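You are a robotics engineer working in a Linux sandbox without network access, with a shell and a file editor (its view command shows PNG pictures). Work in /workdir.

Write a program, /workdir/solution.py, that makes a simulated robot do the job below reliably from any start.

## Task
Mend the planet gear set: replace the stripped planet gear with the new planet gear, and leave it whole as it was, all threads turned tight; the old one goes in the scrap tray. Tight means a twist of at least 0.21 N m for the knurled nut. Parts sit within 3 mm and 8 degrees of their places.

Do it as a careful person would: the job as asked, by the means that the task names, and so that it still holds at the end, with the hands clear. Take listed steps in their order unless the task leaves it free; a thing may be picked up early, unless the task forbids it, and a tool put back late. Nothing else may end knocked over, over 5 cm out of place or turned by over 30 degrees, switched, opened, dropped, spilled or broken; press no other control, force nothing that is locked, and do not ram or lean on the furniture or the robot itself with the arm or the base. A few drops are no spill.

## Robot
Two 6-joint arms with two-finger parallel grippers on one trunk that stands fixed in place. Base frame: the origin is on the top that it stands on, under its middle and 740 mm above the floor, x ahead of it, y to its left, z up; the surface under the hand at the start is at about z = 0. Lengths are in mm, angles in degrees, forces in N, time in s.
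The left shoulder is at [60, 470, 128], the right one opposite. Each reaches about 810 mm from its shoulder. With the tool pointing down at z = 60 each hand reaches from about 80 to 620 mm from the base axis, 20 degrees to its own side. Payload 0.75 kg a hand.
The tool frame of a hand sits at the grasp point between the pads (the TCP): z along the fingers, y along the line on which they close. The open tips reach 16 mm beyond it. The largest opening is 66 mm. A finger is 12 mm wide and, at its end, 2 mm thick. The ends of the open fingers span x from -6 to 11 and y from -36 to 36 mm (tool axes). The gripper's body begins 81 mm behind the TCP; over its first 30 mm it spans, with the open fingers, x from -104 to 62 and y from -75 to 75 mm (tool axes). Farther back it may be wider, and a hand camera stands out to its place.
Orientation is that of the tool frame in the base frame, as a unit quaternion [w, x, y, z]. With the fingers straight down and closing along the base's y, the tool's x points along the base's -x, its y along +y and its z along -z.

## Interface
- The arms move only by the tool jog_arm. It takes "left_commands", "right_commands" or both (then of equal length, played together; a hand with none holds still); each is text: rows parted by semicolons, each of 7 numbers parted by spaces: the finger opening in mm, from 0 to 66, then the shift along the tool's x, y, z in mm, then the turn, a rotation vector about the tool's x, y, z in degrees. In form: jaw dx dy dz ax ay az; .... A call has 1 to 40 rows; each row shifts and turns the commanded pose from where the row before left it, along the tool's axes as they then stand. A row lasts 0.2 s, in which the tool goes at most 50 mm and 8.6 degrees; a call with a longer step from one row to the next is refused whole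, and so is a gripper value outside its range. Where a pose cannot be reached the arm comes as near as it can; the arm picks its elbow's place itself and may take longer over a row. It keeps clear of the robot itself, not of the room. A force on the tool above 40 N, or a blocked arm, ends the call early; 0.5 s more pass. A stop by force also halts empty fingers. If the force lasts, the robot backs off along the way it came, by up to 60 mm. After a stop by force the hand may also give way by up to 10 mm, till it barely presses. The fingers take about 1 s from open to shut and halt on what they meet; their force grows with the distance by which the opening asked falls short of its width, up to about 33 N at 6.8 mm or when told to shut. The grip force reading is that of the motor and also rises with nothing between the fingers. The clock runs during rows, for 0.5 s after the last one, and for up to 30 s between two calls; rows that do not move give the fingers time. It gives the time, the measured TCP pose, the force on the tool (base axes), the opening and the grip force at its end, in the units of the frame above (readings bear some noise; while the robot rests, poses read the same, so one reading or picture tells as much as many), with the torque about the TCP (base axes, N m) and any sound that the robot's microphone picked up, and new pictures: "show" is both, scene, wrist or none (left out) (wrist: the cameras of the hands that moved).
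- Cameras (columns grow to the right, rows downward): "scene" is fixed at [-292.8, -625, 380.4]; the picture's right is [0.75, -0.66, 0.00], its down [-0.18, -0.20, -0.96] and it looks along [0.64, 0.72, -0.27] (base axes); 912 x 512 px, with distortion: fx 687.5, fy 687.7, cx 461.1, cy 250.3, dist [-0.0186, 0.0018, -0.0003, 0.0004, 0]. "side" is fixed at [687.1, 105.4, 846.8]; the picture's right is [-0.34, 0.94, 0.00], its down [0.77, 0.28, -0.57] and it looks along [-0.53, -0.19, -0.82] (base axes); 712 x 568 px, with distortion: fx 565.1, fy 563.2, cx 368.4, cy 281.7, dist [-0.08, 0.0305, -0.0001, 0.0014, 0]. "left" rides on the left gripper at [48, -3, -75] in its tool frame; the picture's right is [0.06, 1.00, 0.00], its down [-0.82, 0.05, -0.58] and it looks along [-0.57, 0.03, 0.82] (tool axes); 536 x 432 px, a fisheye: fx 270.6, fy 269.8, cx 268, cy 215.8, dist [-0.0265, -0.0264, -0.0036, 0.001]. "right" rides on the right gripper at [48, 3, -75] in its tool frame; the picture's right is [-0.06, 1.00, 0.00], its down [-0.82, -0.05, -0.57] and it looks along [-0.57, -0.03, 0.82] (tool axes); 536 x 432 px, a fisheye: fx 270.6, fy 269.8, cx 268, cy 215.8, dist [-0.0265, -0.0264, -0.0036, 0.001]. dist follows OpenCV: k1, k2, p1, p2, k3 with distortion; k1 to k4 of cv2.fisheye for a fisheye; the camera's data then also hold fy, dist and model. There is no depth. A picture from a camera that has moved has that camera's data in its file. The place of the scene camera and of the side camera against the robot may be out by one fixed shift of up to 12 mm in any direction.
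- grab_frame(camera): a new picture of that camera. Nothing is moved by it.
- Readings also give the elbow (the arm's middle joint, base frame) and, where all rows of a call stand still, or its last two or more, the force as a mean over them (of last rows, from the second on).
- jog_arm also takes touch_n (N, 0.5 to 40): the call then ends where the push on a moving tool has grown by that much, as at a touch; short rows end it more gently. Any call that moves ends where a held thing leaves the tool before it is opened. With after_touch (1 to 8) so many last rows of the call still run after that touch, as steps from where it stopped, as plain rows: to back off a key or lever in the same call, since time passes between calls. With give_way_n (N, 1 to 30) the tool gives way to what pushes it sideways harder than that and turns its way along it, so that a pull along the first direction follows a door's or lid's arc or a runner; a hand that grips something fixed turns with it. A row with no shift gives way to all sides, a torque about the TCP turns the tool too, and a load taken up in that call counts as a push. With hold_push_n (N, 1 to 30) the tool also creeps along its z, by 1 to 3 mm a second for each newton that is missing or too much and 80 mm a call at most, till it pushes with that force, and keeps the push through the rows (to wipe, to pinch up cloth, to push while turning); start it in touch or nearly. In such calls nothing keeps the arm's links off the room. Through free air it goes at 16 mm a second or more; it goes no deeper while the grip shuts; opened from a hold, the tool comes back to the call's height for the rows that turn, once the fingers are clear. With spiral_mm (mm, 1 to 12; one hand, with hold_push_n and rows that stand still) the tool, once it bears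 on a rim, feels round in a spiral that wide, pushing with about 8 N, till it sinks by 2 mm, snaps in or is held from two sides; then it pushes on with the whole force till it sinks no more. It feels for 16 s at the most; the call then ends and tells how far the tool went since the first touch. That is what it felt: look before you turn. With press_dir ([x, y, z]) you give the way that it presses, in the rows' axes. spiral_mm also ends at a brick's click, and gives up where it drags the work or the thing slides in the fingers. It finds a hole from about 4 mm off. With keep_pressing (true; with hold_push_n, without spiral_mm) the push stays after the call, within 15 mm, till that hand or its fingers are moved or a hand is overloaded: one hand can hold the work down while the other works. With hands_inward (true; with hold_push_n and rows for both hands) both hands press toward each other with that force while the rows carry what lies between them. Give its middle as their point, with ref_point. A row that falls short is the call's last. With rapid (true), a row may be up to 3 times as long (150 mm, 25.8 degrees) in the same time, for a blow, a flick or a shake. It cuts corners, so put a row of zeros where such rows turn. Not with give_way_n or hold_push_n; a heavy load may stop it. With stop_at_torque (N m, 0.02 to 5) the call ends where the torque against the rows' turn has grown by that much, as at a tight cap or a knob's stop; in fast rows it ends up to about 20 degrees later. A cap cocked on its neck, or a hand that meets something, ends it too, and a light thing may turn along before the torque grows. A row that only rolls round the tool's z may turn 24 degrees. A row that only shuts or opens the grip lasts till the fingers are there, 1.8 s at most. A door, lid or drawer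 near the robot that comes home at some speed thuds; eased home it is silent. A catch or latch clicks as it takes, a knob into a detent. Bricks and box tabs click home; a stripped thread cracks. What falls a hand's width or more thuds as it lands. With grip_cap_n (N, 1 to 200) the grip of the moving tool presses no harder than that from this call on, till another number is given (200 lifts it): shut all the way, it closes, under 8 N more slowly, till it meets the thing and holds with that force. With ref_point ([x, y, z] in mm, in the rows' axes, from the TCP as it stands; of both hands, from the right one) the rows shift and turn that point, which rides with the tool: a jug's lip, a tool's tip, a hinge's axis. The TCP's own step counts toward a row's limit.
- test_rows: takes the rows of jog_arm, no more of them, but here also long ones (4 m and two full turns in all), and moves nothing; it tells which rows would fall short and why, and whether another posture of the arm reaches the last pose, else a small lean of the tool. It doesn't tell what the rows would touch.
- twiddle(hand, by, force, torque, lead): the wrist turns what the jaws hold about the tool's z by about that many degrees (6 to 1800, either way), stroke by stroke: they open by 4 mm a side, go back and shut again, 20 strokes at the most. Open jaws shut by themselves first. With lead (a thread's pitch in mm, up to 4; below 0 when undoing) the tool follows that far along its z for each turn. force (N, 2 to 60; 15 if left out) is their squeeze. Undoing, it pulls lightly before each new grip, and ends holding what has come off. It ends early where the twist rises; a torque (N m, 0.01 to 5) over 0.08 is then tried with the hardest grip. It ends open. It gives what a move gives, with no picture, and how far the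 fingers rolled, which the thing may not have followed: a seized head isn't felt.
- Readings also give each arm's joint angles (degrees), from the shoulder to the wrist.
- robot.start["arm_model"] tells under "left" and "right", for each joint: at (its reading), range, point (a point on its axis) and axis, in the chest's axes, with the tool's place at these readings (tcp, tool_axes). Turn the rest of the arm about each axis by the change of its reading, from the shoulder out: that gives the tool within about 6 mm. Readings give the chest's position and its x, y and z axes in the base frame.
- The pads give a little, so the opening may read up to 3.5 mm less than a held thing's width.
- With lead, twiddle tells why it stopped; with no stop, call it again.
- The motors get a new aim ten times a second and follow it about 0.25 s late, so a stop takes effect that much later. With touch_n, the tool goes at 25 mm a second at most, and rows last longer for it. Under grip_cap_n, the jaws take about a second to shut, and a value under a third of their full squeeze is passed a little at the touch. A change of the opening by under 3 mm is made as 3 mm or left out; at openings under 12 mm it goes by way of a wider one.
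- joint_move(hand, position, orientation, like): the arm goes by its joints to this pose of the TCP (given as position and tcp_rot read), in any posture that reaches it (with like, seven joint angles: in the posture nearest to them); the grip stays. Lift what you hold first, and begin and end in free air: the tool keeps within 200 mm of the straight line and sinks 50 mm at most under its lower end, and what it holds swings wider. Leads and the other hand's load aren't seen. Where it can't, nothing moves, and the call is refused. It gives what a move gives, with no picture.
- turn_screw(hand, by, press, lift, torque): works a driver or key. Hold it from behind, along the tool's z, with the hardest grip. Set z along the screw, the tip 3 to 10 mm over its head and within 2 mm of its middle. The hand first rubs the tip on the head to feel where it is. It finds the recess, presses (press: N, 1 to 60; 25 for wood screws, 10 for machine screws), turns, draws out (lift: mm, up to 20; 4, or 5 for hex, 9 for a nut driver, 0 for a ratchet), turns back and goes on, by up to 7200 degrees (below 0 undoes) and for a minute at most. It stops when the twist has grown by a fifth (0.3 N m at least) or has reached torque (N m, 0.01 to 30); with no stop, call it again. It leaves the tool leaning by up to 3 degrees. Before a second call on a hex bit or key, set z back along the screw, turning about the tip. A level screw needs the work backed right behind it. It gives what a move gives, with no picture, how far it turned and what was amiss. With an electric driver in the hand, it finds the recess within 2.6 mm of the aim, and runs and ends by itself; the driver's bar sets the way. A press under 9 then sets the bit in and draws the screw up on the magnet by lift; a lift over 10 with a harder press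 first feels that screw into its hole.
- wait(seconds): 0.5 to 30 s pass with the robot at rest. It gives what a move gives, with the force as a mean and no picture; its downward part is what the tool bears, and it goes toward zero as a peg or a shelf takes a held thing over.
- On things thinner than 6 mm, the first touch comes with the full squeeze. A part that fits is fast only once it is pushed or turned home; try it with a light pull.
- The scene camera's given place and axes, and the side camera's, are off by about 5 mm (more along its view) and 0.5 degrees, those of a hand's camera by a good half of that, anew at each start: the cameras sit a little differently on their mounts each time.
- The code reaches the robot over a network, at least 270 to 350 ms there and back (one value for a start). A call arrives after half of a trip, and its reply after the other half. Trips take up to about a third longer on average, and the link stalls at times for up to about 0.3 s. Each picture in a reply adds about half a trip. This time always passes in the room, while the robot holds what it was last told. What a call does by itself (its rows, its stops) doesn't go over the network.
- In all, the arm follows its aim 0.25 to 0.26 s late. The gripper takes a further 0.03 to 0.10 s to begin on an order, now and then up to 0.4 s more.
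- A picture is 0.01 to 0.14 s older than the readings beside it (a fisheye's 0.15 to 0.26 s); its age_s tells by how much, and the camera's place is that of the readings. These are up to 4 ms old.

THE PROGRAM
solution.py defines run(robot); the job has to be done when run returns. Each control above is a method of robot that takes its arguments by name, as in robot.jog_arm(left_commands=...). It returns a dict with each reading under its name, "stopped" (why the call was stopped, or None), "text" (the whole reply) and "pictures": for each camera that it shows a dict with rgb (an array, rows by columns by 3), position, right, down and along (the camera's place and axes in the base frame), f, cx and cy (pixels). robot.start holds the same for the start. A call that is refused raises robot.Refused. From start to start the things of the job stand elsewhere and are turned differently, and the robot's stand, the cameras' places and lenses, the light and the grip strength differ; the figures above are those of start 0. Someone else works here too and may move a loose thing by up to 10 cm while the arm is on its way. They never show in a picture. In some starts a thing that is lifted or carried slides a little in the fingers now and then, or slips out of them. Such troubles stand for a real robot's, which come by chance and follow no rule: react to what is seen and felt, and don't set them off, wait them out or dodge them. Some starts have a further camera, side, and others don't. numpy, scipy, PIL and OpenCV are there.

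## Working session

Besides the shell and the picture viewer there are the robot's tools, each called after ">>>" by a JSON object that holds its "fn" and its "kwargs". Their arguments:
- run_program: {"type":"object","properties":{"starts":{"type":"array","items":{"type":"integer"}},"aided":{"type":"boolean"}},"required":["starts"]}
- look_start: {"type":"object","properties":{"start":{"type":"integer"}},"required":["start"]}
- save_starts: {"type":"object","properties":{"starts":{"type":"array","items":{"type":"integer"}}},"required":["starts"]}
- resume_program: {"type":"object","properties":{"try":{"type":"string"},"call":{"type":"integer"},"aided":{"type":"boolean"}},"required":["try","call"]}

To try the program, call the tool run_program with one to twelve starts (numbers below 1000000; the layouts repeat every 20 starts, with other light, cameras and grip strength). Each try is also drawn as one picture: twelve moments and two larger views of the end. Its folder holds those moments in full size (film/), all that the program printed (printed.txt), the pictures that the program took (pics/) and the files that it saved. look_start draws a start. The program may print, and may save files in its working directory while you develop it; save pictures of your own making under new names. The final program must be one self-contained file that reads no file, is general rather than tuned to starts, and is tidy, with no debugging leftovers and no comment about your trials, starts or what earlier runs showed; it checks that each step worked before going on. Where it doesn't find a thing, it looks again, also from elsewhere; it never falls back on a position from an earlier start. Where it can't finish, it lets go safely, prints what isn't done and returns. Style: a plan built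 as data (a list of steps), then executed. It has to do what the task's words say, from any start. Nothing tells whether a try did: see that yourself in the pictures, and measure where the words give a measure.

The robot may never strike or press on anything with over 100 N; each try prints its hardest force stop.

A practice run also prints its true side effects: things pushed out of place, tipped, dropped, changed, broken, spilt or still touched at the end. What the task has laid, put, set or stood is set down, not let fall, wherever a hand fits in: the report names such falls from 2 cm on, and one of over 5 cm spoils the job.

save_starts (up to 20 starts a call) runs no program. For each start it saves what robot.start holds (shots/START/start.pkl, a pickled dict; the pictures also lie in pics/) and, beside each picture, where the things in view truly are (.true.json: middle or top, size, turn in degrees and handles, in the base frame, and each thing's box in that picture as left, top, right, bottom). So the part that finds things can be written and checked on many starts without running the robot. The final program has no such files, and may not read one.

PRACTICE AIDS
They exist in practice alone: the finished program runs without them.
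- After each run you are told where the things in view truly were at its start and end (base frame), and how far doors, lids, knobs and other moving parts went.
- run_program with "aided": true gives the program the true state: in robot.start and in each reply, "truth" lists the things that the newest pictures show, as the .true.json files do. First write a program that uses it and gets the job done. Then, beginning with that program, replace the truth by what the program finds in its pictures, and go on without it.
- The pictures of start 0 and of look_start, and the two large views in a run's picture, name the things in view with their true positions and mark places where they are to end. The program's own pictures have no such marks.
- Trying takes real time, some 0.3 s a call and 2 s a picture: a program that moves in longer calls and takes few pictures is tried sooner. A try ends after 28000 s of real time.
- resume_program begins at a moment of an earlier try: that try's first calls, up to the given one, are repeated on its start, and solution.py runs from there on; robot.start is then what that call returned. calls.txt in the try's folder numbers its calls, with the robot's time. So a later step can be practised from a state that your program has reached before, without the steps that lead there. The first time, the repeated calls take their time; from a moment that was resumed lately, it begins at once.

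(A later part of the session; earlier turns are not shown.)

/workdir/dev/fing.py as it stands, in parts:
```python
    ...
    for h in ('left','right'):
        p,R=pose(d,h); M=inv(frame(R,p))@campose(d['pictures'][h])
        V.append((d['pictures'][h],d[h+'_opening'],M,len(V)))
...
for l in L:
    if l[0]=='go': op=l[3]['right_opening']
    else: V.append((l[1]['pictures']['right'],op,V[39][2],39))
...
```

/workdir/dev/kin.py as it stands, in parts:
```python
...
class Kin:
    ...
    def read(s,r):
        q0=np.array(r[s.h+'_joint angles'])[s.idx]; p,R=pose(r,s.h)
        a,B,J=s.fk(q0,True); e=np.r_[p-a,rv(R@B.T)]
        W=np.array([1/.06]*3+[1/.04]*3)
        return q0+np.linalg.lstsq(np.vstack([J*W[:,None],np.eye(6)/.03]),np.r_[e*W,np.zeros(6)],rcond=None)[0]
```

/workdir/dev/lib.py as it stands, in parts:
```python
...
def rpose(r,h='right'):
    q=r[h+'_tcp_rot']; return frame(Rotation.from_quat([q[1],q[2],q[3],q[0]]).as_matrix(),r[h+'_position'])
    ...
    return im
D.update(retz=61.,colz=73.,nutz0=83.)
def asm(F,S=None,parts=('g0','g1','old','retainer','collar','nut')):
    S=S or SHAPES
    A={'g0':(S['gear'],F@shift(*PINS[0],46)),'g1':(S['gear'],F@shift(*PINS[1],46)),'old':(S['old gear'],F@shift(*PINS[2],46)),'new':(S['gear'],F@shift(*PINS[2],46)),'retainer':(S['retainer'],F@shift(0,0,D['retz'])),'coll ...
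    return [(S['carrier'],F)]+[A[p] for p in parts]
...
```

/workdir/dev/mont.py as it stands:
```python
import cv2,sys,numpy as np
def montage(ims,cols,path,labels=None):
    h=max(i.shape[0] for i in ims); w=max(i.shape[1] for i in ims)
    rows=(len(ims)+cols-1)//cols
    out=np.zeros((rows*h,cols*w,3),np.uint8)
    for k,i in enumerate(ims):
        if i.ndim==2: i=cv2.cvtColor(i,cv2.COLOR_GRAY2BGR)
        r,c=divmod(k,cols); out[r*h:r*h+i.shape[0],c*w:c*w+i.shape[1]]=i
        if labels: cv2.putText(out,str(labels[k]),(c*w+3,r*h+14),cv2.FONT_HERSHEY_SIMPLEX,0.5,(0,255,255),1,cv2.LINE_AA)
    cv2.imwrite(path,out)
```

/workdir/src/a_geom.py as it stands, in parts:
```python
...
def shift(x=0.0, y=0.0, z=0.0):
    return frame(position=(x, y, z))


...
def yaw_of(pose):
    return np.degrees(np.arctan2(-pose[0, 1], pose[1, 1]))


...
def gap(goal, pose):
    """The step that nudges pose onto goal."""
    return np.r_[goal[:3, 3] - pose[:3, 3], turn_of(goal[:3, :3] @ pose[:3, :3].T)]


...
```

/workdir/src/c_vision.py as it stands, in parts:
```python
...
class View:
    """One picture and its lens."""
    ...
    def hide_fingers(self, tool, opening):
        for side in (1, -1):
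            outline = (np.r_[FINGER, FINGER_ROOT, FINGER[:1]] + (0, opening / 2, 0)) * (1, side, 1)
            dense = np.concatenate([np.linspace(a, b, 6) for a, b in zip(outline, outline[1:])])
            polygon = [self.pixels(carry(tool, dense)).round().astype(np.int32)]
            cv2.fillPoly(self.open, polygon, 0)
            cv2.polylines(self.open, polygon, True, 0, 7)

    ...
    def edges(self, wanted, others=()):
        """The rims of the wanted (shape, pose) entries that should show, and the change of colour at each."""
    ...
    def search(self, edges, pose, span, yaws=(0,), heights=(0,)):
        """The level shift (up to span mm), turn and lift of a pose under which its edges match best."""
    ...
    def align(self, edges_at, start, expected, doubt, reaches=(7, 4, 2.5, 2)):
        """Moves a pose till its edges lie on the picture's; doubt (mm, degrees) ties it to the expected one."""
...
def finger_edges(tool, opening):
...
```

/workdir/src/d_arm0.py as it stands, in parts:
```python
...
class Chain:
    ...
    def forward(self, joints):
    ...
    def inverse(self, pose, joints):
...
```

>>> {"fn": "run_program", "kwargs": {"starts": [0,13,15], "aided": true}}

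```text
start 0: the program ran to its end; ended at 127 s after 65 calls; force stops 0; side effects: none; picture: runs/003_start0/film.png
truly, at the start (base frame, mm): planet gear middle [334.0, -80.0, 53.0], turned -90.0 degrees; planet gear middle [283.0, -51.0, 53.0], turned -90.0 degrees; planet gear middle [134.0, -170.0, 7.0], turned 123.0 degrees; gear retainer middle [308.0, -80.0, 67.0], turned -90.0 degrees; brass collar middle [300.0, -80.0, 78.0], turned -90.0 degrees; knurled nut middle [300.0, -80.0, 89.0], turned -90.0 degrees; stripped planet gear middle [283.0, -110.0, 53.0], turned -90.0 degrees; scrap scrap tray top [280.0, 150.0, 4.0], turned -90.0 degrees; planet carrier middle [300.0, -80.0, 55.0], turned -90.0 degrees; scrap tray middle [280.0, 150.0, 18.0], turned -90.0 degrees; leaflet middle [590.0, 0.0, 133.0], turned -82.0 degrees
truly, at the end (base frame, mm): planet gear middle [334.0, -80.0, 53.0], turned -90.0 degrees; planet gear middle [283.0, -51.0, 53.0], turned -90.0 degrees; planet gear middle [134.0, -170.0, 7.0], turned 123.0 degrees; gear retainer middle [308.0, -80.0, 67.0], turned -90.0 degrees; brass collar middle [300.0, -80.0, 78.0], turned -90.0 degrees; knurled nut middle [300.0, -80.0, 89.0], turned -90.0 degrees; stripped planet gear middle [283.0, -110.0, 53.0], turned -90.0 degrees; scrap scrap tray top [280.0, 150.0, 4.0], turned -90.0 degrees; planet carrier middle [300.0, -80.0, 55.0], turned -90.0 degrees; scrap tray middle [280.0, 150.0, 18.0], turned -90.0 degrees; leaflet middle [590.0, 0.0, 133.0], turned -82.0 degrees
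0.11  0.    0.  ] dq [ 0.08  0.21  0.7  -0.1  -0.97  0.09] lag [ 0.06 -0.29  0.13 -0.07 -0.32  0.07]
go [-0.2  0.1 -5.4] err [ 0.3  -0.4   1.    0.11  0.11  0.  ] dq [ 0.05  0.25  0.66 -0.06 -0.81  0.06] lag [ 0.13 -0.25  0.12 -0.17 -0.36  0.17]
go [-0.3  0.4 -5. ] err [0.6  0.2  0.8  0.11 0.   0.  ] dq [ 0.13  0.25  0.59 -0.16 -0.8   0.15] lag [ 0.08 -0.3   0.26 -0.07 -0.37  0.1 ]
go [-0.6 -0.2 -4.8] err [-0.1  -1.   -1.6   0.    0.11  0.  ] dq [ 0.08  0.16  0.69 -0.06 -0.75  0.09] lag [ 0.1  -0.23 -0.24 -0.11 -0.05  0.13]
go [ 0.1  1.  -2.4] err [ 0.2  -0.3   0.3   0.    0.11  0.  ] dq [ 0.1   0.24  0.1  -0.1  -0.4   0.12] lag [ 0.08 -0.29  0.02 -0.11 -0.31  0.11]
jm [-1.58 -1.99 -6.25 -0.57  0.46  0.  ] dq [ 0.03 -0.01 -2.24 -0.01  2.92  0.03] lag [ 0.   -0.21 -0.88 -0.09  0.37  0.02] 1.0
jm [ 1.15 -1.23 -7.66 -1.03  0.69 -0.11] dq [ 0.12  0.09  0.47 -0.04 -0.05  0.24] lag [ 0.22 -1.04  0.12 -0.05 -0.32  0.12] 1.1
jm [ 0.45 -2.02 -8.26 -1.03  0.69 -0.11] dq [ 0.07 -0.07  0.14  0.   -0.08  0.07] lag [ 0.2  -0.86 -0.28 -0.05 -0.1   0.09] 1.2
jm [-0.34  0.59 -9.94 -1.03  0.69 -0.11] dq [0. 0. 0. 0. 0. 0.] lag [-0.05 -1.27  0.03 -0.05  0.   -0.16] 1.0
jm [-2.02 -2.14 -6.37 -0.57  0.46 -0.11] dq [-0.01 -0.01 -0.57  0.04  0.07 -0.01] lag [-0.03 -0.14 -1.01 -0.09  0.43 -0.13] 1.0
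jm [-1.92 -1.94 -6.07 -0.57  0.46 -0.11] dq [ 0.    0.03 -0.11  0.    0.08  0.  ] lag [-0.04 -0.18 -0.9  -0.09  0.35 -0.14] 1.0
go [   1.2 -100.7   16.1] err [ 1.8  -0.2   2.9   0.57 -0.41  0.32] dq [ -8.12 -16.45  20.36  -0.16  -4.63 -98.21] lag [ 0.09 -2.08  0.04 -0.07 -0.01  0.22]
go [  -1.8    0.2 -102.9] err [-0.1   0.2   0.6   0.24 -0.08  0.32] dq [  0.26   7.7   10.83  -0.06 -17.83   0.61] lag [ 0.02 -0.12 -0.13 -0.15  0.06  0.41]
go [  0.1 -80.2  -0.6] err [ 0.2   0.6   2.    0.57 -0.41  0.16] dq [-9.19 -9.1  12.82 -0.12 -3.49 -8.8 ] lag [ 0.   -1.74 -0.29 -0.24  0.33  0.24]
go [69.8 29.4 -2. ] err [-0.1  -0.2   0.2   0.19 -0.13 -0.05] dq [ -3.39  12.32 -16.94  -0.21   5.29 -23.11] lag [ 0.03 -0.03 -0.86 -0.12  0.5   0.12]
go [-129.9    0.2   -0.2] err [ 2.3  -0.5   1.7   0.32 -0.06 -0.11] dq [ 15.41 -14.74  20.48  -0.05  -5.5   55.39] lag [ 0.52 -1.79 -0.03 -0.26  0.09  0.72]
go [-2.3  0.5 98.3] err [-0.5   0.    1.4  -0.09 -0.07 -0.11] dq [  0.51  -8.63 -11.27  -0.18  20.19   0.5 ] lag [ 0.11 -1.79 -0.59 -0.06  0.06  0.17]
go [ 20.5 210.    8.6] err [ 6.2  -4.2   3.2   0.23 -0.34 -3.09] dq [ 12.76  36.84 -51.65   0.17  14.76  82.61] lag [ 0.96  0.48 -1.04  0.25  0.33 -2.01]

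start 13: the program ran to its end; ended at 130 s after 65 calls; force stops 0; side effects: none; picture: runs/003_start13/film.png
truly, at the start (base frame, mm): planet gear middle [234.0, -30.0, 53.0], turned -90.0 degrees; planet gear middle [183.0, -1.0, 53.0], turned -90.0 degrees; planet gear middle [266.0, -191.0, 7.0], turned -92.0 degrees; gear retainer middle [208.0, -30.0, 67.0], turned -90.0 degrees; brass collar middle [200.0, -30.0, 78.0], turned -90.0 degrees; knurled nut middle [200.0, -30.0, 89.0], turned -90.0 degrees; stripped planet gear middle [183.0, -59.0, 53.0], turned -90.0 degrees; scrap scrap tray top [180.0, 200.0, 4.0], turned -90.0 degrees; leaflet middle [467.0, -111.0, 133.0], turned -86.0 degrees; planet carrier middle [200.0, -30.0, 55.0], turned -90.0 degrees; scrap tray middle [180.0, 200.0, 18.0], turned -90.0 degrees
truly, at the end (base frame, mm): planet gear middle [234.0, -30.0, 53.0], turned -90.0 degrees; planet gear middle [183.0, -1.0, 53.0], turned -90.0 degrees; planet gear middle [266.0, -191.0, 7.0], turned -92.0 degrees; gear retainer middle [208.0, -30.0, 67.0], turned -90.0 degrees; brass collar middle [200.0, -30.0, 78.0], turned -90.0 degrees; knurled nut middle [200.0, -30.0, 89.0], turned -90.0 degrees; stripped planet gear middle [183.0, -59.0, 53.0], turned -90.0 degrees; scrap scrap tray top [180.0, 200.0, 4.0], turned -90.0 degrees; planet carrier middle [200.0, -30.0, 55.0], turned -90.0 degrees; scrap tray middle [180.0, 200.0, 18.0], turned -90.0 degrees; leaflet middle [467.0, -111.0, 133.0], turned -86.0 degrees
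0.  ] dq [ 0.01  0.11  1.12  0.04 -1.34  0.  ] lag [-0.04 -0.51  0.62  0.17 -0.41  0.12]
go [-0.7 -0.4 -4. ] err [ 0.4  -0.4   1.5  -0.11 -0.11  0.  ] dq [ 0.02  0.04  0.71  0.11 -0.72  0.  ] lag [-0.06 -1.47  0.76  0.18 -0.74  0.09]
go [-0.4  0.4 -5.5] err [ 0.   -0.5  -1.1   0.23 -0.11  0.  ] dq [ 0.    0.19  0.76  0.15 -1.03 -0.02] lag [-0.06 -0.23  0.08  0.08  0.03  0.11]
go [ 0.   0.5 -2.9] err [0.2  0.6  0.9  0.23 0.   0.  ] dq [ 0.    0.38 -0.03  0.04 -0.1  -0.01] lag [-0.03 -0.4  -0.05 -0.01 -0.19  0.16]
go [-0.2 -0.6 -4.9] err [-0.5  -0.6  -0.2  -0.11  0.11 -0.34] dq [ 0.03  0.22  0.61 -0.07 -0.61  0.04] lag [-0.06 -0.4   0.27  0.   -0.31 -0.07]
jm [-1.78 -1.89 -5.75 -0.8   0.34 -0.34] dq [-0.03  0.12 -2.64  0.01  3.24 -0.02] lag [-0.1  -0.32 -0.61 -0.09  0.06 -0.43] 1.0
jm [ 0.95 -0.43 -5.96 -1.03  0.34 -0.23] dq [ 0.21  0.02  0.34 -0.07 -0.14  0.11] lag [ 0.14 -0.94  0.31 -0.02 -0.45 -0.09] 1.1
jm [ 0.85 -1.32 -6.56 -1.03  0.34 -0.23] dq [ 0.01 -0.02  0.07  0.   -0.05  0.01] lag [ 0.16 -0.78 -0.05 -0.02 -0.25 -0.07] 1.0
jm [ 0.06  0.59 -9.24 -1.15  0.34 -0.23] dq [-0.01 -0.02  0.23 -0.03 -0.1  -0.01] lag [-0.02 -1.27  0.18  0.01 -0.11 -0.25] 1.1
jm [-2.12 -2.54 -5.17 -0.8   0.34 -0.23] dq [-0.06 -0.01 -0.67  0.1   0.35 -0.07] lag [-0.12 -0.16 -0.76 -0.09  0.05 -0.33] 1.1
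jm [-2.12 -2.44 -5.07 -0.8   0.34 -0.23] dq [ 0.    0.02 -0.04  0.    0.03  0.  ] lag [-0.12 -0.17 -0.71 -0.09  0.02 -0.34] 1.0
go [   1.4 -100.2   15.1] err [ 0.2  -0.4   3.2   0.49 -0.16 -0.32] dq [ -4.85 -18.84  23.83  -0.15  -5.83 -95.06] lag [-0.13 -2.07  0.29  0.05 -0.25 -0.28]
go [  -0.2    0.4 -103.2] err [-0.5  -0.5   1.5   0.49 -0.16  0.  ] dq [  0.07   8.02  10.75  -0.04 -18.26  -0.24] lag [ 0.05  0.13 -0.14  0.    0.15 -0.15]
go [  0.5 -79.5  -1.5] err [-0.2   0.4   3.2   0.65 -0.16 -0.16] dq [ -5.95 -11.24  15.39  -0.05  -3.65  -5.92] lag [-0.12 -1.6  -0.06 -0.14 -0.   -0.15]
go [70.2 29.6 -3.2] err [-0.8  -1.2   0.1   0.07  0.09 -0.21] dq [ -7.56  10.97 -13.75  -0.22   3.42 -27.59] lag [-0.07  0.1  -0.95 -0.18  0.31 -0.21]
go [-129.2    1.2   -0.1] err [0.4  0.2  1.2  0.09 0.07 0.05] dq [20.55 -9.07 12.15 -0.09 -3.07 60.39] lag [ 0.2  -1.82  0.12 -0.15 -0.21  0.33]
go [-0.4 -0.2 98.8] err [ 0.1  -0.3   0.9   0.09  0.07  0.05] dq [  0.12  -8.69 -11.29  -0.11  20.05   0.24] lag [ 0.23 -1.75 -0.76 -0.13  0.17  0.38]
go [ 19.9 210.3   9.1] err [ 1.5   0.   -2.9  -0.23  0.    0.11] dq [  4.21  41.1  -58.94  -0.05  17.87  74.29] lag [ 0.29 -0.29 -0.88  0.01  0.36  0.48]

start 15: the program ran to its end; ended at 137 s after 65 calls; force stops 0; side effects: none; picture: runs/003_start15/film.png
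truly, at the start (base frame, mm): planet gear middle [184.0, -30.0, 53.0], turned -90.0 degrees; planet gear middle [133.0, -1.0, 53.0], turned -90.0 degrees; planet gear middle [122.0, -190.0, 7.0], turned 145.0 degrees; gear retainer middle [158.0, -30.0, 67.0], turned -90.0 degrees; brass collar middle [150.0, -30.0, 78.0], turned -90.0 degrees; knurled nut middle [150.0, -30.0, 89.0], turned -90.0 degrees; stripped planet gear middle [133.0, -59.0, 53.0], turned -90.0 degrees; scrap scrap tray top [130.0, 200.0, 4.0], turned -90.0 degrees; leaflet middle [424.0, -91.0, 133.0], turned -103.0 degrees; planet carrier middle [150.0, -30.0, 55.0], turned -90.0 degrees; scrap tray middle [130.0, 200.0, 18.0], turned -90.0 degrees
truly, at the end (base frame, mm): planet gear middle [184.0, -30.0, 53.0], turned -90.0 degrees; planet gear middle [133.0, -1.0, 53.0], turned -90.0 degrees; planet gear middle [122.0, -190.0, 7.0], turned 145.0 degrees; gear retainer middle [158.0, -30.0, 67.0], turned -90.0 degrees; brass collar middle [150.0, -30.0, 78.0], turned -90.0 degrees; knurled nut middle [150.0, -30.0, 89.0], turned -90.0 degrees; stripped planet gear middle [133.0, -59.0, 53.0], turned -90.0 degrees; scrap scrap tray top [130.0, 200.0, 4.0], turned -90.0 degrees; planet carrier middle [150.0, -30.0, 55.0], turned -90.0 degrees; scrap tray middle [130.0, 200.0, 18.0], turned -90.0 degrees; leaflet middle [424.0, -91.0, 133.0], turned -103.0 degrees
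.02 -0.    0.81 -0.18 -1.08 -0.18] lag [-0.03 -1.23  0.45 -0.08 -0.6  -0.29]
go [ 0.3 -0.8 -6.9] err [-0.3   0.5  -0.2   0.46  0.11 -0.23] dq [ 0.    0.17  1.08 -0.14 -1.16 -0.2 ] lag [ 0.01 -0.17 -0.16 -0.15  0.2  -0.23]
go [ 0.3 -0.5 -3.8] err [-0.1   0.3  -0.1   0.11  0.11  0.  ] dq [ 0.04  0.36  0.2  -0.21 -0.13 -0.15] lag [ 0.15 -0.37 -0.01 -0.08  0.02 -0.02]
go [ 0.1 -0.3 -3.9] err [-0.5  -0.8  -2.1  -0.34  0.23  0.  ] dq [ 0.04  0.17  0.5  -0.14 -0.58  0.07] lag [-0.01 -0.55 -0.14 -0.1  -0.1   0.15]
go [ 0.5  0.8 -1.9] err [-0.6  -0.9   1.9  -0.46  0.23  0.  ] dq [ 0.03 -0.    0.37 -0.16 -0.76  0.06] lag [-0.03 -1.35  0.39 -0.07 -0.96  0.13]
jm [-1.98 -2.59 -8.45 -0.8   0.34  0.  ] dq [-0.04 -0.07 -1.41  0.04  1.84 -0.05] lag [-0.1  -0.32 -1.16 -0.18  0.62 -0.07] 1.1
jm [ 1.75 -0.03 -5.86 -0.8   0.34  0.11] dq [ 0.1   0.05 -0.26  0.    0.2  -0.01] lag [ 0.3  -0.86  0.17 -0.18 -0.17  0.45] 1.3
jm [ 1.35 -1.52 -6.66 -1.03  0.46  0.11] dq [ 0.    0.03  0.03  0.07  0.19 -0.01] lag [ 0.31 -0.76 -0.14 -0.25 -0.2   0.47] 1.2
jm [ 0.36  0.49 -9.14 -1.15  0.34  0.11] dq [ 0.07 -0.03  0.2  -0.14 -0.08  0.09] lag [ 0.08 -1.26  0.13 -0.11 -0.07  0.22] 1.1
jm [-1.72 -2.04 -5.77 -0.69  0.34  0.11] dq [-0.07  0.03 -0.6   0.09  0.12 -0.09] lag [-0.07 -0.25 -0.73 -0.2   0.25  0.08] 1.2
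jm [-1.62 -1.94 -5.77 -0.69  0.34  0.  ] dq [-0.01  0.02 -0.04  0.    0.01  0.1 ] lag [-0.06 -0.28 -0.7  -0.2   0.23 -0.03] 1.1
go [   0.9 -100.7   15.8] err [ 0.3   0.9   2.2   0.89 -0.24 -0.32] dq [ -3.29 -19.33  23.56  -0.26  -4.95 -93.24] lag [-0.18 -1.61 -0.26  0.07  0.09 -0.37]
go [  -0.3   -0.9 -102.2] err [ 0.8   0.8   4.2   0.81 -0.16  0.16] dq [  0.     8.34  10.67   0.01 -18.09  -0.32] lag [ 0.09  0.29 -0.26  0.01 -0.04  0.11]
go [ -0.8 -80.8  -4.2] err [ 1.9   1.9   2.8   0.57  0.08 -0.16] dq [ -4.14 -11.89  16.16  -0.07  -3.45  -3.94] lag [ 0.25 -1.62  0.16 -0.27 -0.25  0.42]
go [68.1 28.1 -2.8] err [ 0.3   1.1  -0.6   0.35 -0.1  -0.46] dq [ -9.36   9.58 -11.31  -0.36   2.22 -29.31] lag [ 0.03 -0.13 -0.84 -0.19  0.72 -0.23]
go [-130.3   -1.1    0.6] err [ 0.4  -0.3   0.5   0.41  0.01  0.05] dq [22.97 -6.57  8.29 -0.04 -1.35 62.53] lag [ 0.23 -1.4  -0.33 -0.1   0.18  0.3 ]
go [-0.4  0.3 99.5] err [-0.4  -1.2   0.4   0.12  0.23  0.21] dq [  0.12  -8.65 -11.84  -0.07  20.89   0.21] lag [ 0.28 -1.25 -1.04 -0.39  0.5   0.58]
go [ 20.4 211.2   9.6] err [ 0.1   0.8  -1.8  -0.23 -0.11 -0.23] dq [  0.3   41.12 -57.85  -0.21  16.78  70.58] lag [ 0.12 -0.5  -0.61 -0.13  0.35  0.11]
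```

```bash
cd /workdir; cut -c1-330 runs/003_start0/printed.txt | grep -v '^left\|^right\|^chest' | head -52; grep -h '^go' runs/003_start13/printed.txt | sed -n 3,42p
```

```text
{'stopped': None, 'text': 'every row is in reach', 'every row is in reach': '', 'truth': [{'name': 'planet gear', 'centre': [334.0, -80.0, 53.0], 'size': [44.0, 44.0, 14.0], 'yaw': -90.0, 'tilt': 0, 'foot_top_z': [46.0, 60.0]}, {'name': 'planet gear', 'centre': [283.0, -51.0, 53.0], 'size': [44.0, 44.0, 14.0], 'yaw': -90.0, 'til
jm [ 0.   0.1 -0.4  0.   0.   0. ] dq [ 0.01  0.    0.07  0.   -0.08  0.01] lag [-0.01 -0.   -0.07 -0.    0.08 -0.01] 1.2
time_s: 1.2
go [  6.8 119.2 -72. ] err [-1.   -0.7  -7.1  -0.69  0.46  0.23] dq [  9.03  19.28 -12.66   0.2   -7.21   8.94] lag [ 0.15 -0.06 -1.32  0.07  0.1   0.23]
go [  1.    0.7 -52.9] err [-0.5  -2.8  -5.3  -1.03  0.57 -0.46] dq [ -0.05   0.45   9.44  -0.03 -10.72   0.17] lag [-0.09 -0.35  0.2   0.04 -0.48 -0.22]
go [1.13 2.14 8.5 ] err [ 0.57  0.56 -3.7  -0.46  0.34 -0.34] dq [-0.   -0.62 -0.69  0.05  0.14 -0.47] lag [ 0.06 -2.17 -0.58  0.03  0.03 -0.34]
go [-0.68 -2.58  2.31] err [ 0.08 -1.42 -8.71 -1.15  0.57 -0.34] dq [-0.08 -0.98  1.07 -0.05 -0.66 -0.41] lag [-0.09 -2.45  0.12  0.02 -0.38 -0.51]
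go [5.92 8.84 3.38] err [ 0.88  0.46 -0.98 -0.11  0.11  0.11] dq [-0.09  1.13 -2.43  0.12  0.02 -0.46] lag [-0.04 -0.43 -0.43  0.02 -0.25 -0.15]
go [-13.73  -8.32   4.71] err [-0.87  0.72 -8.11 -1.15  0.46  0.11] dq [ 0.93 -3.13  3.95 -0.04 -0.98  1.05] lag [-0.05 -2.66  0.44  0.2  -0.59 -0.19]
go [-4.43  1.31  1.67] err [-0.47  0.09 -3.27 -0.23  0.23  0.  ] dq [ 0.48 -1.12  1.39  0.2  -1.49  0.56] lag [ 0.04 -2.39  0.18 -0.04 -0.3  -0.12]
go [ 8.44 -1.72  7.92] err [-0.44  0.42  0.68  0.    0.    0.  ] dq [-0.99  0.05 -1.62 -0.08  1.26 -0.98] lag [-0.16 -0.28 -0.45 -0.04  0.01 -0.33]
go [6.16 7.51 0.26] err [-1.36 -0.31 -1.26  0.    0.    0.  ] dq [-0.17  1.92 -3.03 -0.    1.11 -0.17] lag [-0.24 -0.12 -1.01 -0.02  0.4  -0.41]
go [ 6.13 -8.23  3.66] err [-2.03 -2.57 -2.76 -0.57  0.34  0.  ] dq [-1.19 -0.87  0.64 -0.    0.23 -1.19] lag [-0.17 -2.14 -0.43 -0.    0.16 -0.34]
go [-0.28  6.37 -2.72] err [ 0.08 -0.07 -0.08 -0.11 -0.11  0.  ] dq [ 0.45  0.67 -0.52  0.02 -0.82  0.44] lag [-0.   -0.22 -0.74  0.14 -0.41 -0.2 ]
go [-9.21 -2.69  4.9 ] err [ 0.91  0.09 -1.3  -0.23  0.    0.  ] dq [ 0.74 -1.61  1.54  0.16  0.03  0.71] lag [ 0.06 -2.47  0.1   0.12 -0.2  -0.14]
go [-1.35  1.15 -0.6 ] err [ 1.05 -0.75  0.6  -0.11  0.    0.  ] dq [ 0.17 -0.06  0.21  0.12 -0.34  0.15] lag [ 0.18 -2.36  0.17  0.06 -0.63 -0.02]
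go [6.7  2.87 1.98] err [-0.3   0.23  0.12  0.11 -0.23  0.  ] dq [-0.55  1.06 -2.02  0.06  0.86 -0.56] lag [-0.25 -0.06 -0.97  0.14  0.48 -0.44]
go [-5.67 -1.95  2.02] err [ 0.37 -1.75 -0.62 -0.23  0.    0.  ] dq [ 0.42 -0.84  0.91  0.14  0.15  0.4 ] lag [ 0.15 -2.22 -0.27  0.12  0.32 -0.06]
go [10.37 -3.9   4.27] err [ 0.33  1.1  -0.17  0.   -0.23  0.  ] dq [-1.42  0.18 -1.11  0.12  0.73 -1.44] lag [-0.32 -0.27 -0.68  0.19  0.41 -0.53]
go [-1.07  9.11 -6.08] err [ 1.37  0.89  0.18  0.23 -0.23  0.  ] dq [ 0.64  1.71 -1.48  0.19 -0.1   0.61] lag [ 0.15 -0.28 -0.62  0.07 -0.27 -0.06]
go [-9.67  2.49  8.3 ] err [ 0.07 -0.39 -0.5  -0.11  0.    0.  ] dq [ 1.15 -0.6  -0.66  0.07  1.58  1.14] lag [ 0.13 -2.3  -0.76  0.1   0.36 -0.08]
go [ 3.3  -5.58 -8.94] err [ 1.8   0.88 -0.26 -0.11  0.   -0.11] dq [-0.74 -0.44  2.41  0.06 -2.07 -0.75] lag [-0.15 -2.71  0.47  0.1  -0.67 -0.47]
go [-4.81 -2.2   0.56] err [ 1.21  0.3  -2.36 -0.11  0.    0.  ] dq [ 0.34 -0.97  1.4   0.06 -0.53  0.22] lag [ 0.21 -2.61  0.21  0.1  -0.35 -0.01]
go [-1.29  0.1   2.13] err [ 0.69 -0.3  -1.03  0.    0.    0.  ] dq [ 0.12 -0.26 -0.02  0.06  0.17  0.11] lag [ 0.26 -2.51 -0.38  0.04  0.53  0.05]
go [ 1.3  -1.28 -0.06] err [ 0.7   0.18 -0.74  0.    0.   -0.11] dq [-0.22 -0.08  0.14  0.   -0.06 -0.22] lag [-0.14 -2.61  0.25 -0.   -0.37 -0.51]
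go [-1.84 -0.17  3.14] err [ 0.24  0.17 -0.04 -0.34  0.11  0.  ] dq [ 0.18 -0.32 -0.11  0.    0.43  0.07] lag [ 0.14 -2.78 -0.27  0.08 -0.15 -0.08]
go [-0.3   1.33 -1.96] err [0.3  0.37 1.26 0.11 0.   0.  ] dq [ 0.08  0.01  0.36  0.08 -0.72  0.07] lag [ 0.19 -1.34  0.41 -0.02 -0.54 -0.02]
go [ 1.78  0.62 -0.37] err [-0.48 -0.12 -0.73 -0.11  0.11  0.46] dq [-0.12  0.37 -0.51 -0.06  0.23 -0.11] lag [-0.2  -0.3  -0.54 -0.08  0.06 -0.05]
go [-3.3  -1.15  0.78] err [-0.3   0.35 -1.28  0.23  0.    0.  ] dq [ 0.29 -0.68  0.9  -0.04 -0.38  0.76] lag [ 0.15 -2.41 -0.05 -0.14  0.01 -0.05]
go [ 3.5  -1.02  2.42] err [ 0.3  -0.18 -0.42 -0.11  0.    0.  ] dq [-0.39  0.25 -0.86 -0.12  0.8  -0.37] lag [-0.16 -0.35 -0.48  0.02  0.02 -0.26]
go [-2.62  0.14 -0.46] err [ 0.52  0.96  0.16 -0.11  0.11  0.  ] dq [ 0.26 -0.31  0.56  0.06 -0.35  0.25] lag [ 0.16 -2.77  0.66 -0.03 -0.6  -0.04]
go [ 0.85  1.7  -0.91] err [ 0.25 -0.1  -0.29 -0.23  0.    0.  ] dq [ 0.04  0.3  -0.29 -0.04 -0.17  0.04] lag [-0.02 -0.47 -0.31  0.12 -0.46 -0.09]
go [-0.93 -2.28 -0.99] err [-0.37 -0.42 -0.21 -0.23  0.11  0.  ] dq [-0.1  -0.59  1.11  0.12 -0.71 -0.12] lag [-0.19 -2.52  0.2   0.03 -0.49 -0.29]
go [-0.28  1.43  1.88] err [-0.32 -0.63 -2.28 -0.23  0.    0.  ] dq [ 0.11 -0.02 -0.33  0.02  0.1   0.11] lag [ 0.11 -1.51 -0.74  0.12  0.26 -0.11]
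go [ 2.89 -0.75  3.39] err [-1.09 -0.85 -0.79 -0.34  0.11 -0.11] dq [-0.41 -0.07 -0.55  0.12  0.42 -0.43] lag [-0.26 -2.49 -0.54  0.09 -0.05 -0.49]
go [-0.49  3.17 -1.33] err [-0.91 -0.17 -0.17  0.    0.    0.23] dq [ 0.22  0.29 -0.19  0.08 -0.45  0.1 ] lag [ 0.05 -0.27 -0.69  0.01 -0.26  0.06]
go [ 0.46 -1.15  1.63] err [ 0.44  0.25  0.57  0.34 -0.23  0.23] dq [-0.12 -0.2  -0.    0.    0.21  0.1 ] lag [-0.19 -2.26 -0.38  0.01  0.48  0.17]
go [ 0.46 -1.09 -2.94] err [-1.66 -0.91 -0.96 -0.23  0.    0.11] dq [-0.13  0.25  0.19  0.01 -0.02  0.1 ] lag [-0.37 -0.17 -0.27  0.12  0.05 -0.03]
go [0.1  2.   3.29] err [-0.7  -1.8  -1.19 -0.34  0.23  0.  ] dq [ 0.07  0.11 -0.8   0.12  0.5   0.16] lag [ 0.14 -0.27 -0.79 -0.01  0.11  0.06]
go [1.94 0.23 1.07] err [-0.04  0.87 -0.37  0.   -0.11  0.  ] dq [-0.19 -0.08 -0.08 -0.02 -0.25 -0.18] lag [-0.31 -2.49 -0.52  0.09 -0.24 -0.5 ]
go [-1.08 -0.51  0.12] err [ 0.48 -0.29 -0.82 -0.11  0.    0.  ] dq [ 0.04 -0.16  0.23  0.1  -0.01  0.02] lag [-0.01 -2.47 -0.06  0.06 -0.04 -0.14]
go [-1.45  1.39 -0.38] err [ 0.65  0.71  0.38  0.34 -0.34  0.  ] dq [ 0.22  0.03  0.03  0.06 -0.16  0.21] lag [ 0.07 -1.2  -0.48  0.11  0.21 -0.01]
go [ 1.71 -1.18  0.4 ] err [ 0.09 -0.02 -0.1  -0.23  0.    0.  ] dq [-0.31  0.29 -0.53  0.12  0.71 -0.33] lag [-0.24 -0.47 -0.37  0.12 -0.07 -0.44]
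go [ 0.49 -0.66  1.32] err [-0.09  0.26 -1.02 -0.11  0.    0.  ] dq [-0.15 -0.24  0.12  0.12 -0.07 -0.17] lag [-0.27 -2.51 -0.05  0.06 -0.01 -0.47]
go [0.13 1.34 0.76] err [-1.03 -0.74 -0.66 -0.23 -0.11  0.  ] dq [ 0.05  0.15 -0.38  0.06  0.13  0.04] lag [-0.08 -0.28 -0.79  0.22  0.12 -0.4 ]
go [ 0.3 -0.1  9.5] err [-0.2  -0.1  -2.1  -0.11 -0.11  0.  ] dq [-0.13 -0.36 -1.28  0.22  1.5  -0.17] lag [-0.31 -2.49 -0.81  0.27  0.4  -0.55]
go [ 0.2  0.1 -1.9] err [ 0.2  -0.2   0.7   0.11  0.11  0.  ] dq [-0.08  0.06  0.27  0.16 -0.37 -0.1 ] lag [-0.12 -0.34 -0.01 -0.05 -0.1  -0.31]
go [-0.2  0.2 -4.7] err [ 0.   -0.5   1.3   0.    0.11  0.  ] dq [ 0.1   0.18  0.63 -0.16 -0.77  0.12] lag [ 0.08 -0.32  0.09 -0.11 -0.34  0.1 ]
go [ 0.   0.5 -5.3] err [ 0.2  -0.1   1.4   0.11  0.    0.  ] dq [ 0.08  0.21  0.7  -0.1  -0.97  0.09] lag [ 0.06 -0.29  0.13 -0.07 -0.32  0.07]
go [-0.2  0.1 -5.4] err [ 0.3  -0.4   1.    0.11  0.11  0.  ] dq [ 0.05  0.25  0.66 -0.06 -0.81  0.06] lag [ 0.13 -0.25  0.12 -0.17 -0.36  0.17]
go [-0.3  0.4 -5. ] err [0.6  0.2  0.8  0.11 0.   0.  ] dq [ 0.13  0.25  0.59 -0.16 -0.8   0.15] lag [ 0.08 -0.3   0.26 -0.07 -0.37  0.1 ]
go [-0.6 -0.2 -4.8] err [-0.1  -1.   -1.6   0.    0.11  0.  ] dq [ 0.08  0.16  0.69 -0.06 -0.75  0.09] lag [ 0.1  -0.23 -0.24 -0.11 -0.05  0.13]
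go [0.53 0.34 2.4 ] err [-0.33 -0.64 -2.1  -0.34  0.   -0.11] dq [-0.09 -0.21 -0.14  0.11  0.02 -0.22] lag [-0.26 -1.65 -0.64  0.18 -0.2  -0.24]
go [ 0.22 -1.38  0.71] err [ 0.48 -0.52 -6.11 -0.46  0.23 -0.11] dq [-0.12 -0.5   0.65  0.11 -0.47 -0.25] lag [-0.09 -1.98  0.16 -0.   -0.23 -0.04]
go [5.52 7.94 0.78] err [-0.72 -1.54 -2.28 -0.57  0.11 -0.11] dq [-0.31  1.49 -2.5  -0.08  0.5  -0.41] lag [-0.2  -0.22 -0.69  0.02  0.03 -0.23]
go [-12.13  -6.32   6.01] err [ 0.93 -0.08 -9.51 -1.15  0.34 -0.11] dq [ 1.17 -2.57  2.84  0.07 -0.86  1.04] lag [ 0.25 -2.7   0.39  0.05 -0.44  0.09]
go [-6.23  2.11  3.07] err [-1.37 -0.01 -4.47 -0.34  0.11 -0.11] dq [ 0.82 -0.9   0.79  0.01 -1.09  0.7 ] lag [ 0.03 -2.44  0.04 -0.   -0.12 -0.18]
go [ 9.34 -1.62  9.12] err [-0.94 -0.58 -3.12 -0.34  0.11 -0.11] dq [-1.17 -0.35 -1.23 -0.02  1.22 -1.28] lag [-0.26 -2.46 -0.89  0.    0.28 -0.34]
go [6.66 8.51 4.06] err [-0.46  0.29 -0.56  0.    0.11 -0.11] dq [-0.47  1.66 -3.38 -0.01  1.36 -0.58] lag [-0.23 -0.22 -0.73 -0.1   0.24 -0.35]
go [ 5.23 -8.83  2.96] err [-0.23 -0.17 -1.46 -0.34  0.23 -0.11] dq [-0.91 -1.49  1.76 -0.11 -0.3  -1.01] lag [-0.2  -2.65  0.36 -0.12 -0.55 -0.37]
go [-2.08  3.97 -4.02] err [-0.22  0.03 -0.98 -0.23  0.11 -0.11] dq [ 0.45  0.48  0.03 -0.11 -0.91  0.35] lag [ 0.1  -0.39 -0.09 -0.05 -0.45 -0.16]
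go [-8.91 -2.79  5.8 ] err [-0.59 -1.11 -0.5  -0.46  0.11  0.  ] dq [ 0.97 -1.45  1.13 -0.04  0.06  0.86] lag [ 0.07 -2.6   0.34  0.04 -0.2  -0.15]
go [ 0.15  2.35 -1.4 ] err [ 0.25 -0.35 -1.   -0.11  0.    0.23] dq [ 0.06  0.18 -0.    0.03 -0.64  0.05] lag [ 0.11 -0.34 -0.32  0.05 -0.31  0.13]
go [7.5  2.47 3.58] err [0.1  0.23 1.22 0.11 0.   0.23] dq [-0.81  0.75 -1.85  0.03  1.   -0.59] lag [-0.19 -0.25 -0.59 -0.02 -0.08 -0.08]
go [-6.07 -1.95  0.92] err [ 0.57 -0.05 -0.62 -0.23  0.11  0.23] dq [ 0.66 -0.7   0.91 -0.04 -0.1   0.89] lag [ 0.17 -2.78  0.54 -0.03 -0.59  0.32]
go [10.17 -5.6   4.27] err [ 0.13 -1.4  -0.37 -0.23  0.11  0.23] dq [-1.41 -0.74  0.32 -0.04  0.17 -1.17] lag [-0.11 -2.6   0.25 -0.05 -0.18  0.12]
go [-0.87 11.61 -5.88] err [-0.43  0.69  0.38  0.23 -0.11  0.23] dq [ 0.58  2.18 -2.26 -0.03 -0.18  0.81] lag [ 0.04 -0.2  -0.72  0.05 -0.24  0.29]
go [-7.87  2.69  8.1 ] err [ 0.97  1.11 -1.4   0.34 -0.23  0.23] dq [ 1.    0.01 -1.57  0.04  1.82  1.23] lag [ 0.11 -1.46 -0.92  0.13  0.55  0.47]
go [ 2.4  -7.08 -8.04] err [ 0.1  -0.12 -0.36  0.11 -0.11  0.  ] dq [-0.59 -0.74  2.71  0.12 -1.57 -0.38] lag [-0.17 -2.52  0.1   0.11 -0.08 -0.07]
go [-3.11 -1.2   0.66] err [ 0.01 -1.2  -0.26 -0.11 -0.11  0.  ] dq [ 0.29 -0.34  0.41  0.07  0.08  0.28] lag [ 0.08 -2.41 -0.1   0.18  0.29  0.31]
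go [-0.09  1.6   0.03] err [-0.01 -1.3   0.67  0.   -0.11  0.  ] dq [ 0.01  0.25 -0.39  0.15  0.07 -0.01] lag [-0.04  0.05 -1.14  0.15  0.29  0.12]
go [ 2.   -0.28 -1.76] err [-0.4   0.48 -0.14  0.   -0.11  0.  ] dq [-0.29  0.15  0.11  0.11 -0.22 -0.31] lag [-0.28 -0.29  0.11  0.15 -0.18 -0.19]
go [-0.74 -0.47  2.54] err [0.94 0.77 0.36 0.   0.   0.  ] dq [ 0.02 -0.19 -0.19  0.11  0.42  0.01] lag [ 0.01 -2.69 -0.44  0.04  0.04  0.18]
go [-1.    0.73 -2.36] err [ 0.1  -0.13 -2.24 -0.23  0.23  0.  ] dq [ 0.15  0.15  0.22  0.   -0.37  0.14] lag [ 0.17 -0.52  0.03 -0.14 -0.19  0.43]
go [1.98 1.12 3.13] err [0.52 0.08 1.67 0.11 0.11 0.  ] dq [-0.13  0.04 -0.66 -0.15  0.34 -0.1 ] lag [-0.1  -1.39 -0.39 -0.16 -0.09  0.02]
go [-4.3  -1.35 -1.62] err [1.1  0.75 0.42 0.   0.   0.  ] dq [ 0.52 -0.43  0.97 -0.15 -0.48  0.54] lag [ 0.19 -2.69  0.43 -0.01 -0.39  0.43]
go [ 2.1  -1.42  0.72] err [-0.4  -0.38 -0.32 -0.23  0.11  0.  ] dq [-0.3  -0.17  0.12 -0.    0.05 -0.3 ] lag [-0.18 -2.68  0.32 -0.03 -0.22 -0.06]
go [-1.92  0.34 -0.56] err [ 0.72  0.26 -0.64  0.11  0.11  0.  ] dq [ 0.26 -0.21  0.44 -0.04 -0.48  0.26] lag [ 0.28 -2.65  0.21 -0.13 -0.13  0.54]
go [ 0.65  2.4  -0.11] err [-0.65 -0.    0.01  0.34  0.    0.  ] dq [ 0.08  0.56 -0.85 -0.15  0.37  0.1 ] lag [ 0.18 -0.12 -0.93 -0.12  0.38  0.44]
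go [-0.03 -2.38 -1.29] err [ 0.03 -0.12  0.39  0.    0.11 -0.34] dq [-0.04 -0.19  0.54 -0.11 -0.03 -0.02] lag [-0.11 -2.61  0.29 -0.12 -0.14 -0.07]
go [-0.68  1.13  1.28] err [ 0.08  0.37  0.62 -0.11  0.    0.11] dq [ 0.17  0.11 -0.42 -0.11  0.28 -0.16] lag [ 0.17 -0.39 -0.38  0.02 -0.16  0.03]
go [ 2.49 -1.75  0.49] err [-0.59 -0.05 -0.69 -0.34  0.11  0.11] dq [-0.38 -0.28  0.34  0.03 -0.17 -0.27] lag [-0.24 -2.85  0.48  0.02 -0.57  0.04]
go [-0.99  2.37 -1.43] err [-0.31 -0.07 -0.97 -0.11  0.11  0.11] dq [ 0.21  0.19 -0.01 -0.   -0.53  0.32] lag [ 0.18 -0.42 -0.12 -0.05 -0.4   0.57]
go [-0.14 -1.25  2.43] err [-0.26 -0.05 -0.93 -0.23  0.11 -0.34] dq [ 0.   -0.43  0.2  -0.08  0.09  0.13] lag [-0.02 -2.8   0.47 -0.04 -0.18  0.16]
go [ 1.16 -0.79 -1.44] err [-0.46  0.29 -0.26 -0.23  0.   -0.34] dq [-0.15 -0.21  0.61 -0.04 -0.65 -0.49] lag [-0.3  -2.9   0.61  0.07 -0.67 -0.44]
go [-1.1   0.8   2.59] err [-0.5   0.7   0.31  0.34 -0.11  0.  ] dq [ 0.13 -0.15 -0.27  0.07  0.2  -0.22] lag [ 0.09 -2.55 -0.74  0.04  0.29 -0.08]
go [ 1.74 -2.27 -0.43] err [-0.34 -0.63 -0.57 -0.11  0.11  0.  ] dq [-0.29 -0.06  0.18  0.01  0.25 -0.29] lag [-0.19 -2.61  0.35 -0.04  0.08 -0.  ]
go [-0.78  0.99  0.32] err [ 0.18  2.31  1.78  0.57 -0.23  0.  ] dq [ 0.16  0.03 -0.11 -0.07 -0.07  0.17] lag [ 0.05 -1.47 -0.26  0.09 -0.24  0.25]
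go [-1.15 -1.21 -2.98] err [ 0.15 -0.29  0.48 -0.11 -0.11  0.  ] dq [0.07 0.22 0.23 0.05 0.16 0.06] lag [ 0.06 -0.37  0.5   0.18 -0.08  0.24]
go [ 2.21 -0.18  0.3 ] err [ 0.19 -0.42 -0.2   0.   -0.11  0.  ] dq [-0.33  0.04 -0.12  0.15  0.01 -0.35] lag [-0.2  -1.41 -0.58  0.15 -0.07 -0.04]
go [ 0.39 -0.26  1.42] err [-0.09  0.26 -0.52  0.    0.    0.  ] dq [-0.1  -0.05 -0.2   0.11  0.28 -0.12] lag [-0.22 -2.69 -0.41  0.04  0.07 -0.05]
go [0.13 1.34 0.26] err [-0.43 -0.34 -0.76  0.    0.11  0.  ] dq [ 0.04  0.26 -0.45  0.    0.2   0.04] lag [-0.05 -0.33 -0.62 -0.06  0.18  0.14]
```

```bash
cd /workdir; sed -i 's/nutz0=83./nutz0=84./' dev/lib.py; cat > /tmp/t.py <<'E'
import sys; sys.path.insert(0,'dev')
from lib import *
exec(open('src/d_arm0.py').read())
OUT={}
for s in (0,13,15):
    st,L=pickle.load(open(f'runs/003_start{s}/log.pkl','rb'));K=Chain(st,'right')
    R=[l[4] for l in L if l[4].get('pictures')]
    c=np.array([t for t in st['truth'] if t['name']=='planet carrier'][0]['centre']);c[2]=45;C=shift(*c)
    M=None;E=np.eye(4);OUT[s]=[]
    for r in R:
        v=View(r['pictures']['right']);T=rpose(r)
        f=v.align(lambda t:finger_edges(t,r['right_opening']),T,T,[3,3,3,.3,.3,.3],(18,12,6,3,2))
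        if M is None:M=inv(f.pose)@v.pose
        m=(inv(f.pose)@v.pose)[:3,3]
        v.pose=E@T@M;v.hide_fingers(E@T,r['right_opening'])
        ed=lambda c:v.edges(asm(c@shift(0,0,-45)))
        C1=v.search(ed(C),C,25,(-10,-5,0,5,10),(-8,0,8)) if r is R[0] else C
        f=v.align(ed,C1,C,[15,15,15,6,6,6],(8,6,4,2.5,2))
        Tt=C@inv(f.pose)@E@T;E=Tt@inv(T);q=K.inverse(T,np.array(r['right_joint angles'])[K.used])
        print(T[:3,3],round(yaw_of(T)),gap(Tt,T),K.inverse(Tt,q)-q,round(f.support,2),m)
        OUT[s].append((q,T,Tt,K.forward(q)[1]))
pickle.dump(OUT,open('/tmp/err.pkl','wb'))
E
python3 /tmp/t.py
```

```text
[299.  -80.7 192.9] 0 [-4.77  7.15  0.28  2.39 -1.3  -2.16] [ 0.93 -1.28  1.92  0.09 -3.36  3.08] 0.87 [ 48.39   5.21 -70.36]
[299.5 -82.8 134.7] 0 [-4.75  6.82  0.45  2.44 -1.24 -2.27] [ 0.87 -1.23  1.83  0.2  -3.32  3.09] 0.79 [ 48.41   5.38 -70.39]
[298.4 -78.9 139.8] 0 [-4.75  6.97  0.65  2.47 -1.12 -2.21] [ 0.86 -1.17  1.73  0.21 -3.25  3.03] 0.78 [ 48.39   5.33 -70.42]
[300.2 -80.1 140.1] 0 [-4.78  6.84  0.48  2.51 -1.24 -2.22] [ 0.88 -1.28  1.91  0.18 -3.43  3.07] 0.82 [ 48.43   5.36 -70.39]
[300.6 -80.5 140.4] 0 [-4.8   6.84  0.66  2.47 -1.27 -2.25] [ 0.9  -1.27  1.86  0.13 -3.37  3.13] 0.81 [ 48.41   5.39 -70.36]
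[299.7 -79.9 140.5] 0 [-4.73  6.84  0.54  2.54 -1.18 -2.19] [ 0.84 -1.26  1.88  0.24 -3.4   3.  ] 0.8 [ 48.4    5.23 -70.39]
[ 301.8 -180.2  152.9] 90 [-3.36  6.25  1.27  2.04 -1.37 -2.2 ] [ 0.92 -1.11  1.22  0.14 -2.57  3.09] 0.83 [ 48.42   5.27 -70.37]
[ 299.9 -179.8   50.6] 90 [-3.54  4.57  1.4   2.08 -1.55 -2.21] [ 0.84 -1.36  1.73  0.05 -2.96  3.01] 0.76 [ 48.42   5.25 -70.41]
[ 300.2 -259.4   52. ] 90 [-2.94  2.88  1.85  1.85 -1.88 -2.42] [ 0.72 -1.75  1.88  0.05 -2.77  3.1 ] 0.74 [ 48.44   5.15 -70.37]
[ 369.9 -230.2   50.2] 110 [-1.02  3.46  2.23  1.48 -2.06 -2.03] [ 0.57 -1.41  1.67 -0.2  -2.79  2.71] 0.71 [ 48.41   5.2  -70.4 ]
[ 242.3 -230.5   51.7] 70 [-4.58  4.8   1.65  2.14 -1.51 -2.42] [ 1.26 -1.52  1.53 -0.03 -2.63  3.7 ] 0.76 [ 48.41   5.28 -70.41]
[ 239.5 -230.   151.4] 70 [-3.66  6.07  1.8   2.2  -1.22 -2.1 ] [ 1.08 -1.2   0.91  0.26 -2.21  3.11] 0.85 [ 48.46   5.2  -70.33]
[266.2 -24.2 163.2] -3 [ 3.27  2.99 26.09  4.26  1.12 -2.36] [-1.33 -1.76 -2.01  2.8   0.38  1.09] 0.32 [ 48.4    5.32 -70.35]
[198.9 -29.5 194.2] 0 [ 0.37 -5.67 -0.62 -0.45  3.   -1.83] [-1.45 -0.15  0.43  2.73  1.08  0.48] 0.9 [ 44.41   1.17 -74.62]
[200.1 -31.  140.8] 0 [ 0.57 -6.12 -1.17 -0.42  3.09 -2.27] [-1.53 -0.16  0.54  2.83  0.99  0.33] 0.83 [ 44.36   1.07 -74.63]
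[197.9 -29.9 139.9] 0 [ 0.57 -6.17 -1.24 -0.42  3.07 -2.28] [-1.53 -0.18  0.58  2.83  0.95  0.33] 0.82 [ 44.33   1.11 -74.66]
[200.3 -30.5 140. ] 0 [ 0.33 -5.73 -0.86 -0.46  3.03 -2.25] [-1.46 -0.09  0.36  2.76  1.12  0.39] 0.82 [ 44.35   1.12 -74.63]
[200.6 -30.5 140.9] 0 [ 0.3  -5.85 -0.76 -0.47  3.03 -2.24] [-1.46 -0.11  0.38  2.76  1.14  0.39] 0.82 [ 44.36   1.14 -74.62]
[200.3 -29.5 140.4] 0 [ 0.68 -5.97 -0.85 -0.53  3.11 -2.26] [-1.53 -0.06  0.32  2.82  1.22  0.33] 0.84 [ 44.37   1.2  -74.62]
[ 200.2 -130.4  153.2] 90 [-0.73 -5.19  0.01 -0.74  3.21 -2.5 ] [-1.67  0.29 -0.31  2.72  1.97  0.22] 0.83 [ 44.31   1.11 -74.66]
[ 199.5 -130.5   51.5] 90 [-2.07 -8.58 -0.86  0.25  4.25 -2.15] [-2.44 -0.47  0.99  4.7   1.05 -2.8 ] 0.37 [ 44.35   1.08 -74.64]
[ 199.8 -209.6   53.2] 90 [18.27 -6.35 -2.88  0.35  6.06  3.48] [ -7.09   2.99  -2.78   6.15   3.38 -14.06] 0.49 [ 44.38   1.15 -74.59]
[ 269.2 -181.2   50.1] 110 [ 0.61 -5.25  1.07 -0.43  2.64 -3.08] [-1.65  0.34 -0.69  2.19  2.27  0.27] 0.74 [ 44.37   1.12 -74.63]
[ 140.4 -179.8   51.2] 70 [-1.52 -1.51 16.94 -3.35  4.56 -4.27] [-2.12  0.41 -4.21  3.94  8.31  0.18] 0.35 [ 44.37   1.08 -74.64]
[ 140.1 -180.3  150.9] 70 [ 4.41  1.76 43.33 -8.67  4.85 -2.26] [ -2.14   5.16 -13.49   2.16  18.03   0.04] 0.41 [ 44.38   1.16 -74.6 ]Traceback (most recent call last):
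  File "/tmp/t.py", line 20, in <module>
    print(T[:3,3],round(yaw_of(T)),gap(Tt,T),K.inverse(Tt,q)-q,round(f.support,2),m)
                                             ~~~~~~~~~~~~~~~^~
TypeError: unsupported operand type(s) for -: 'NoneType' and 'float'
```

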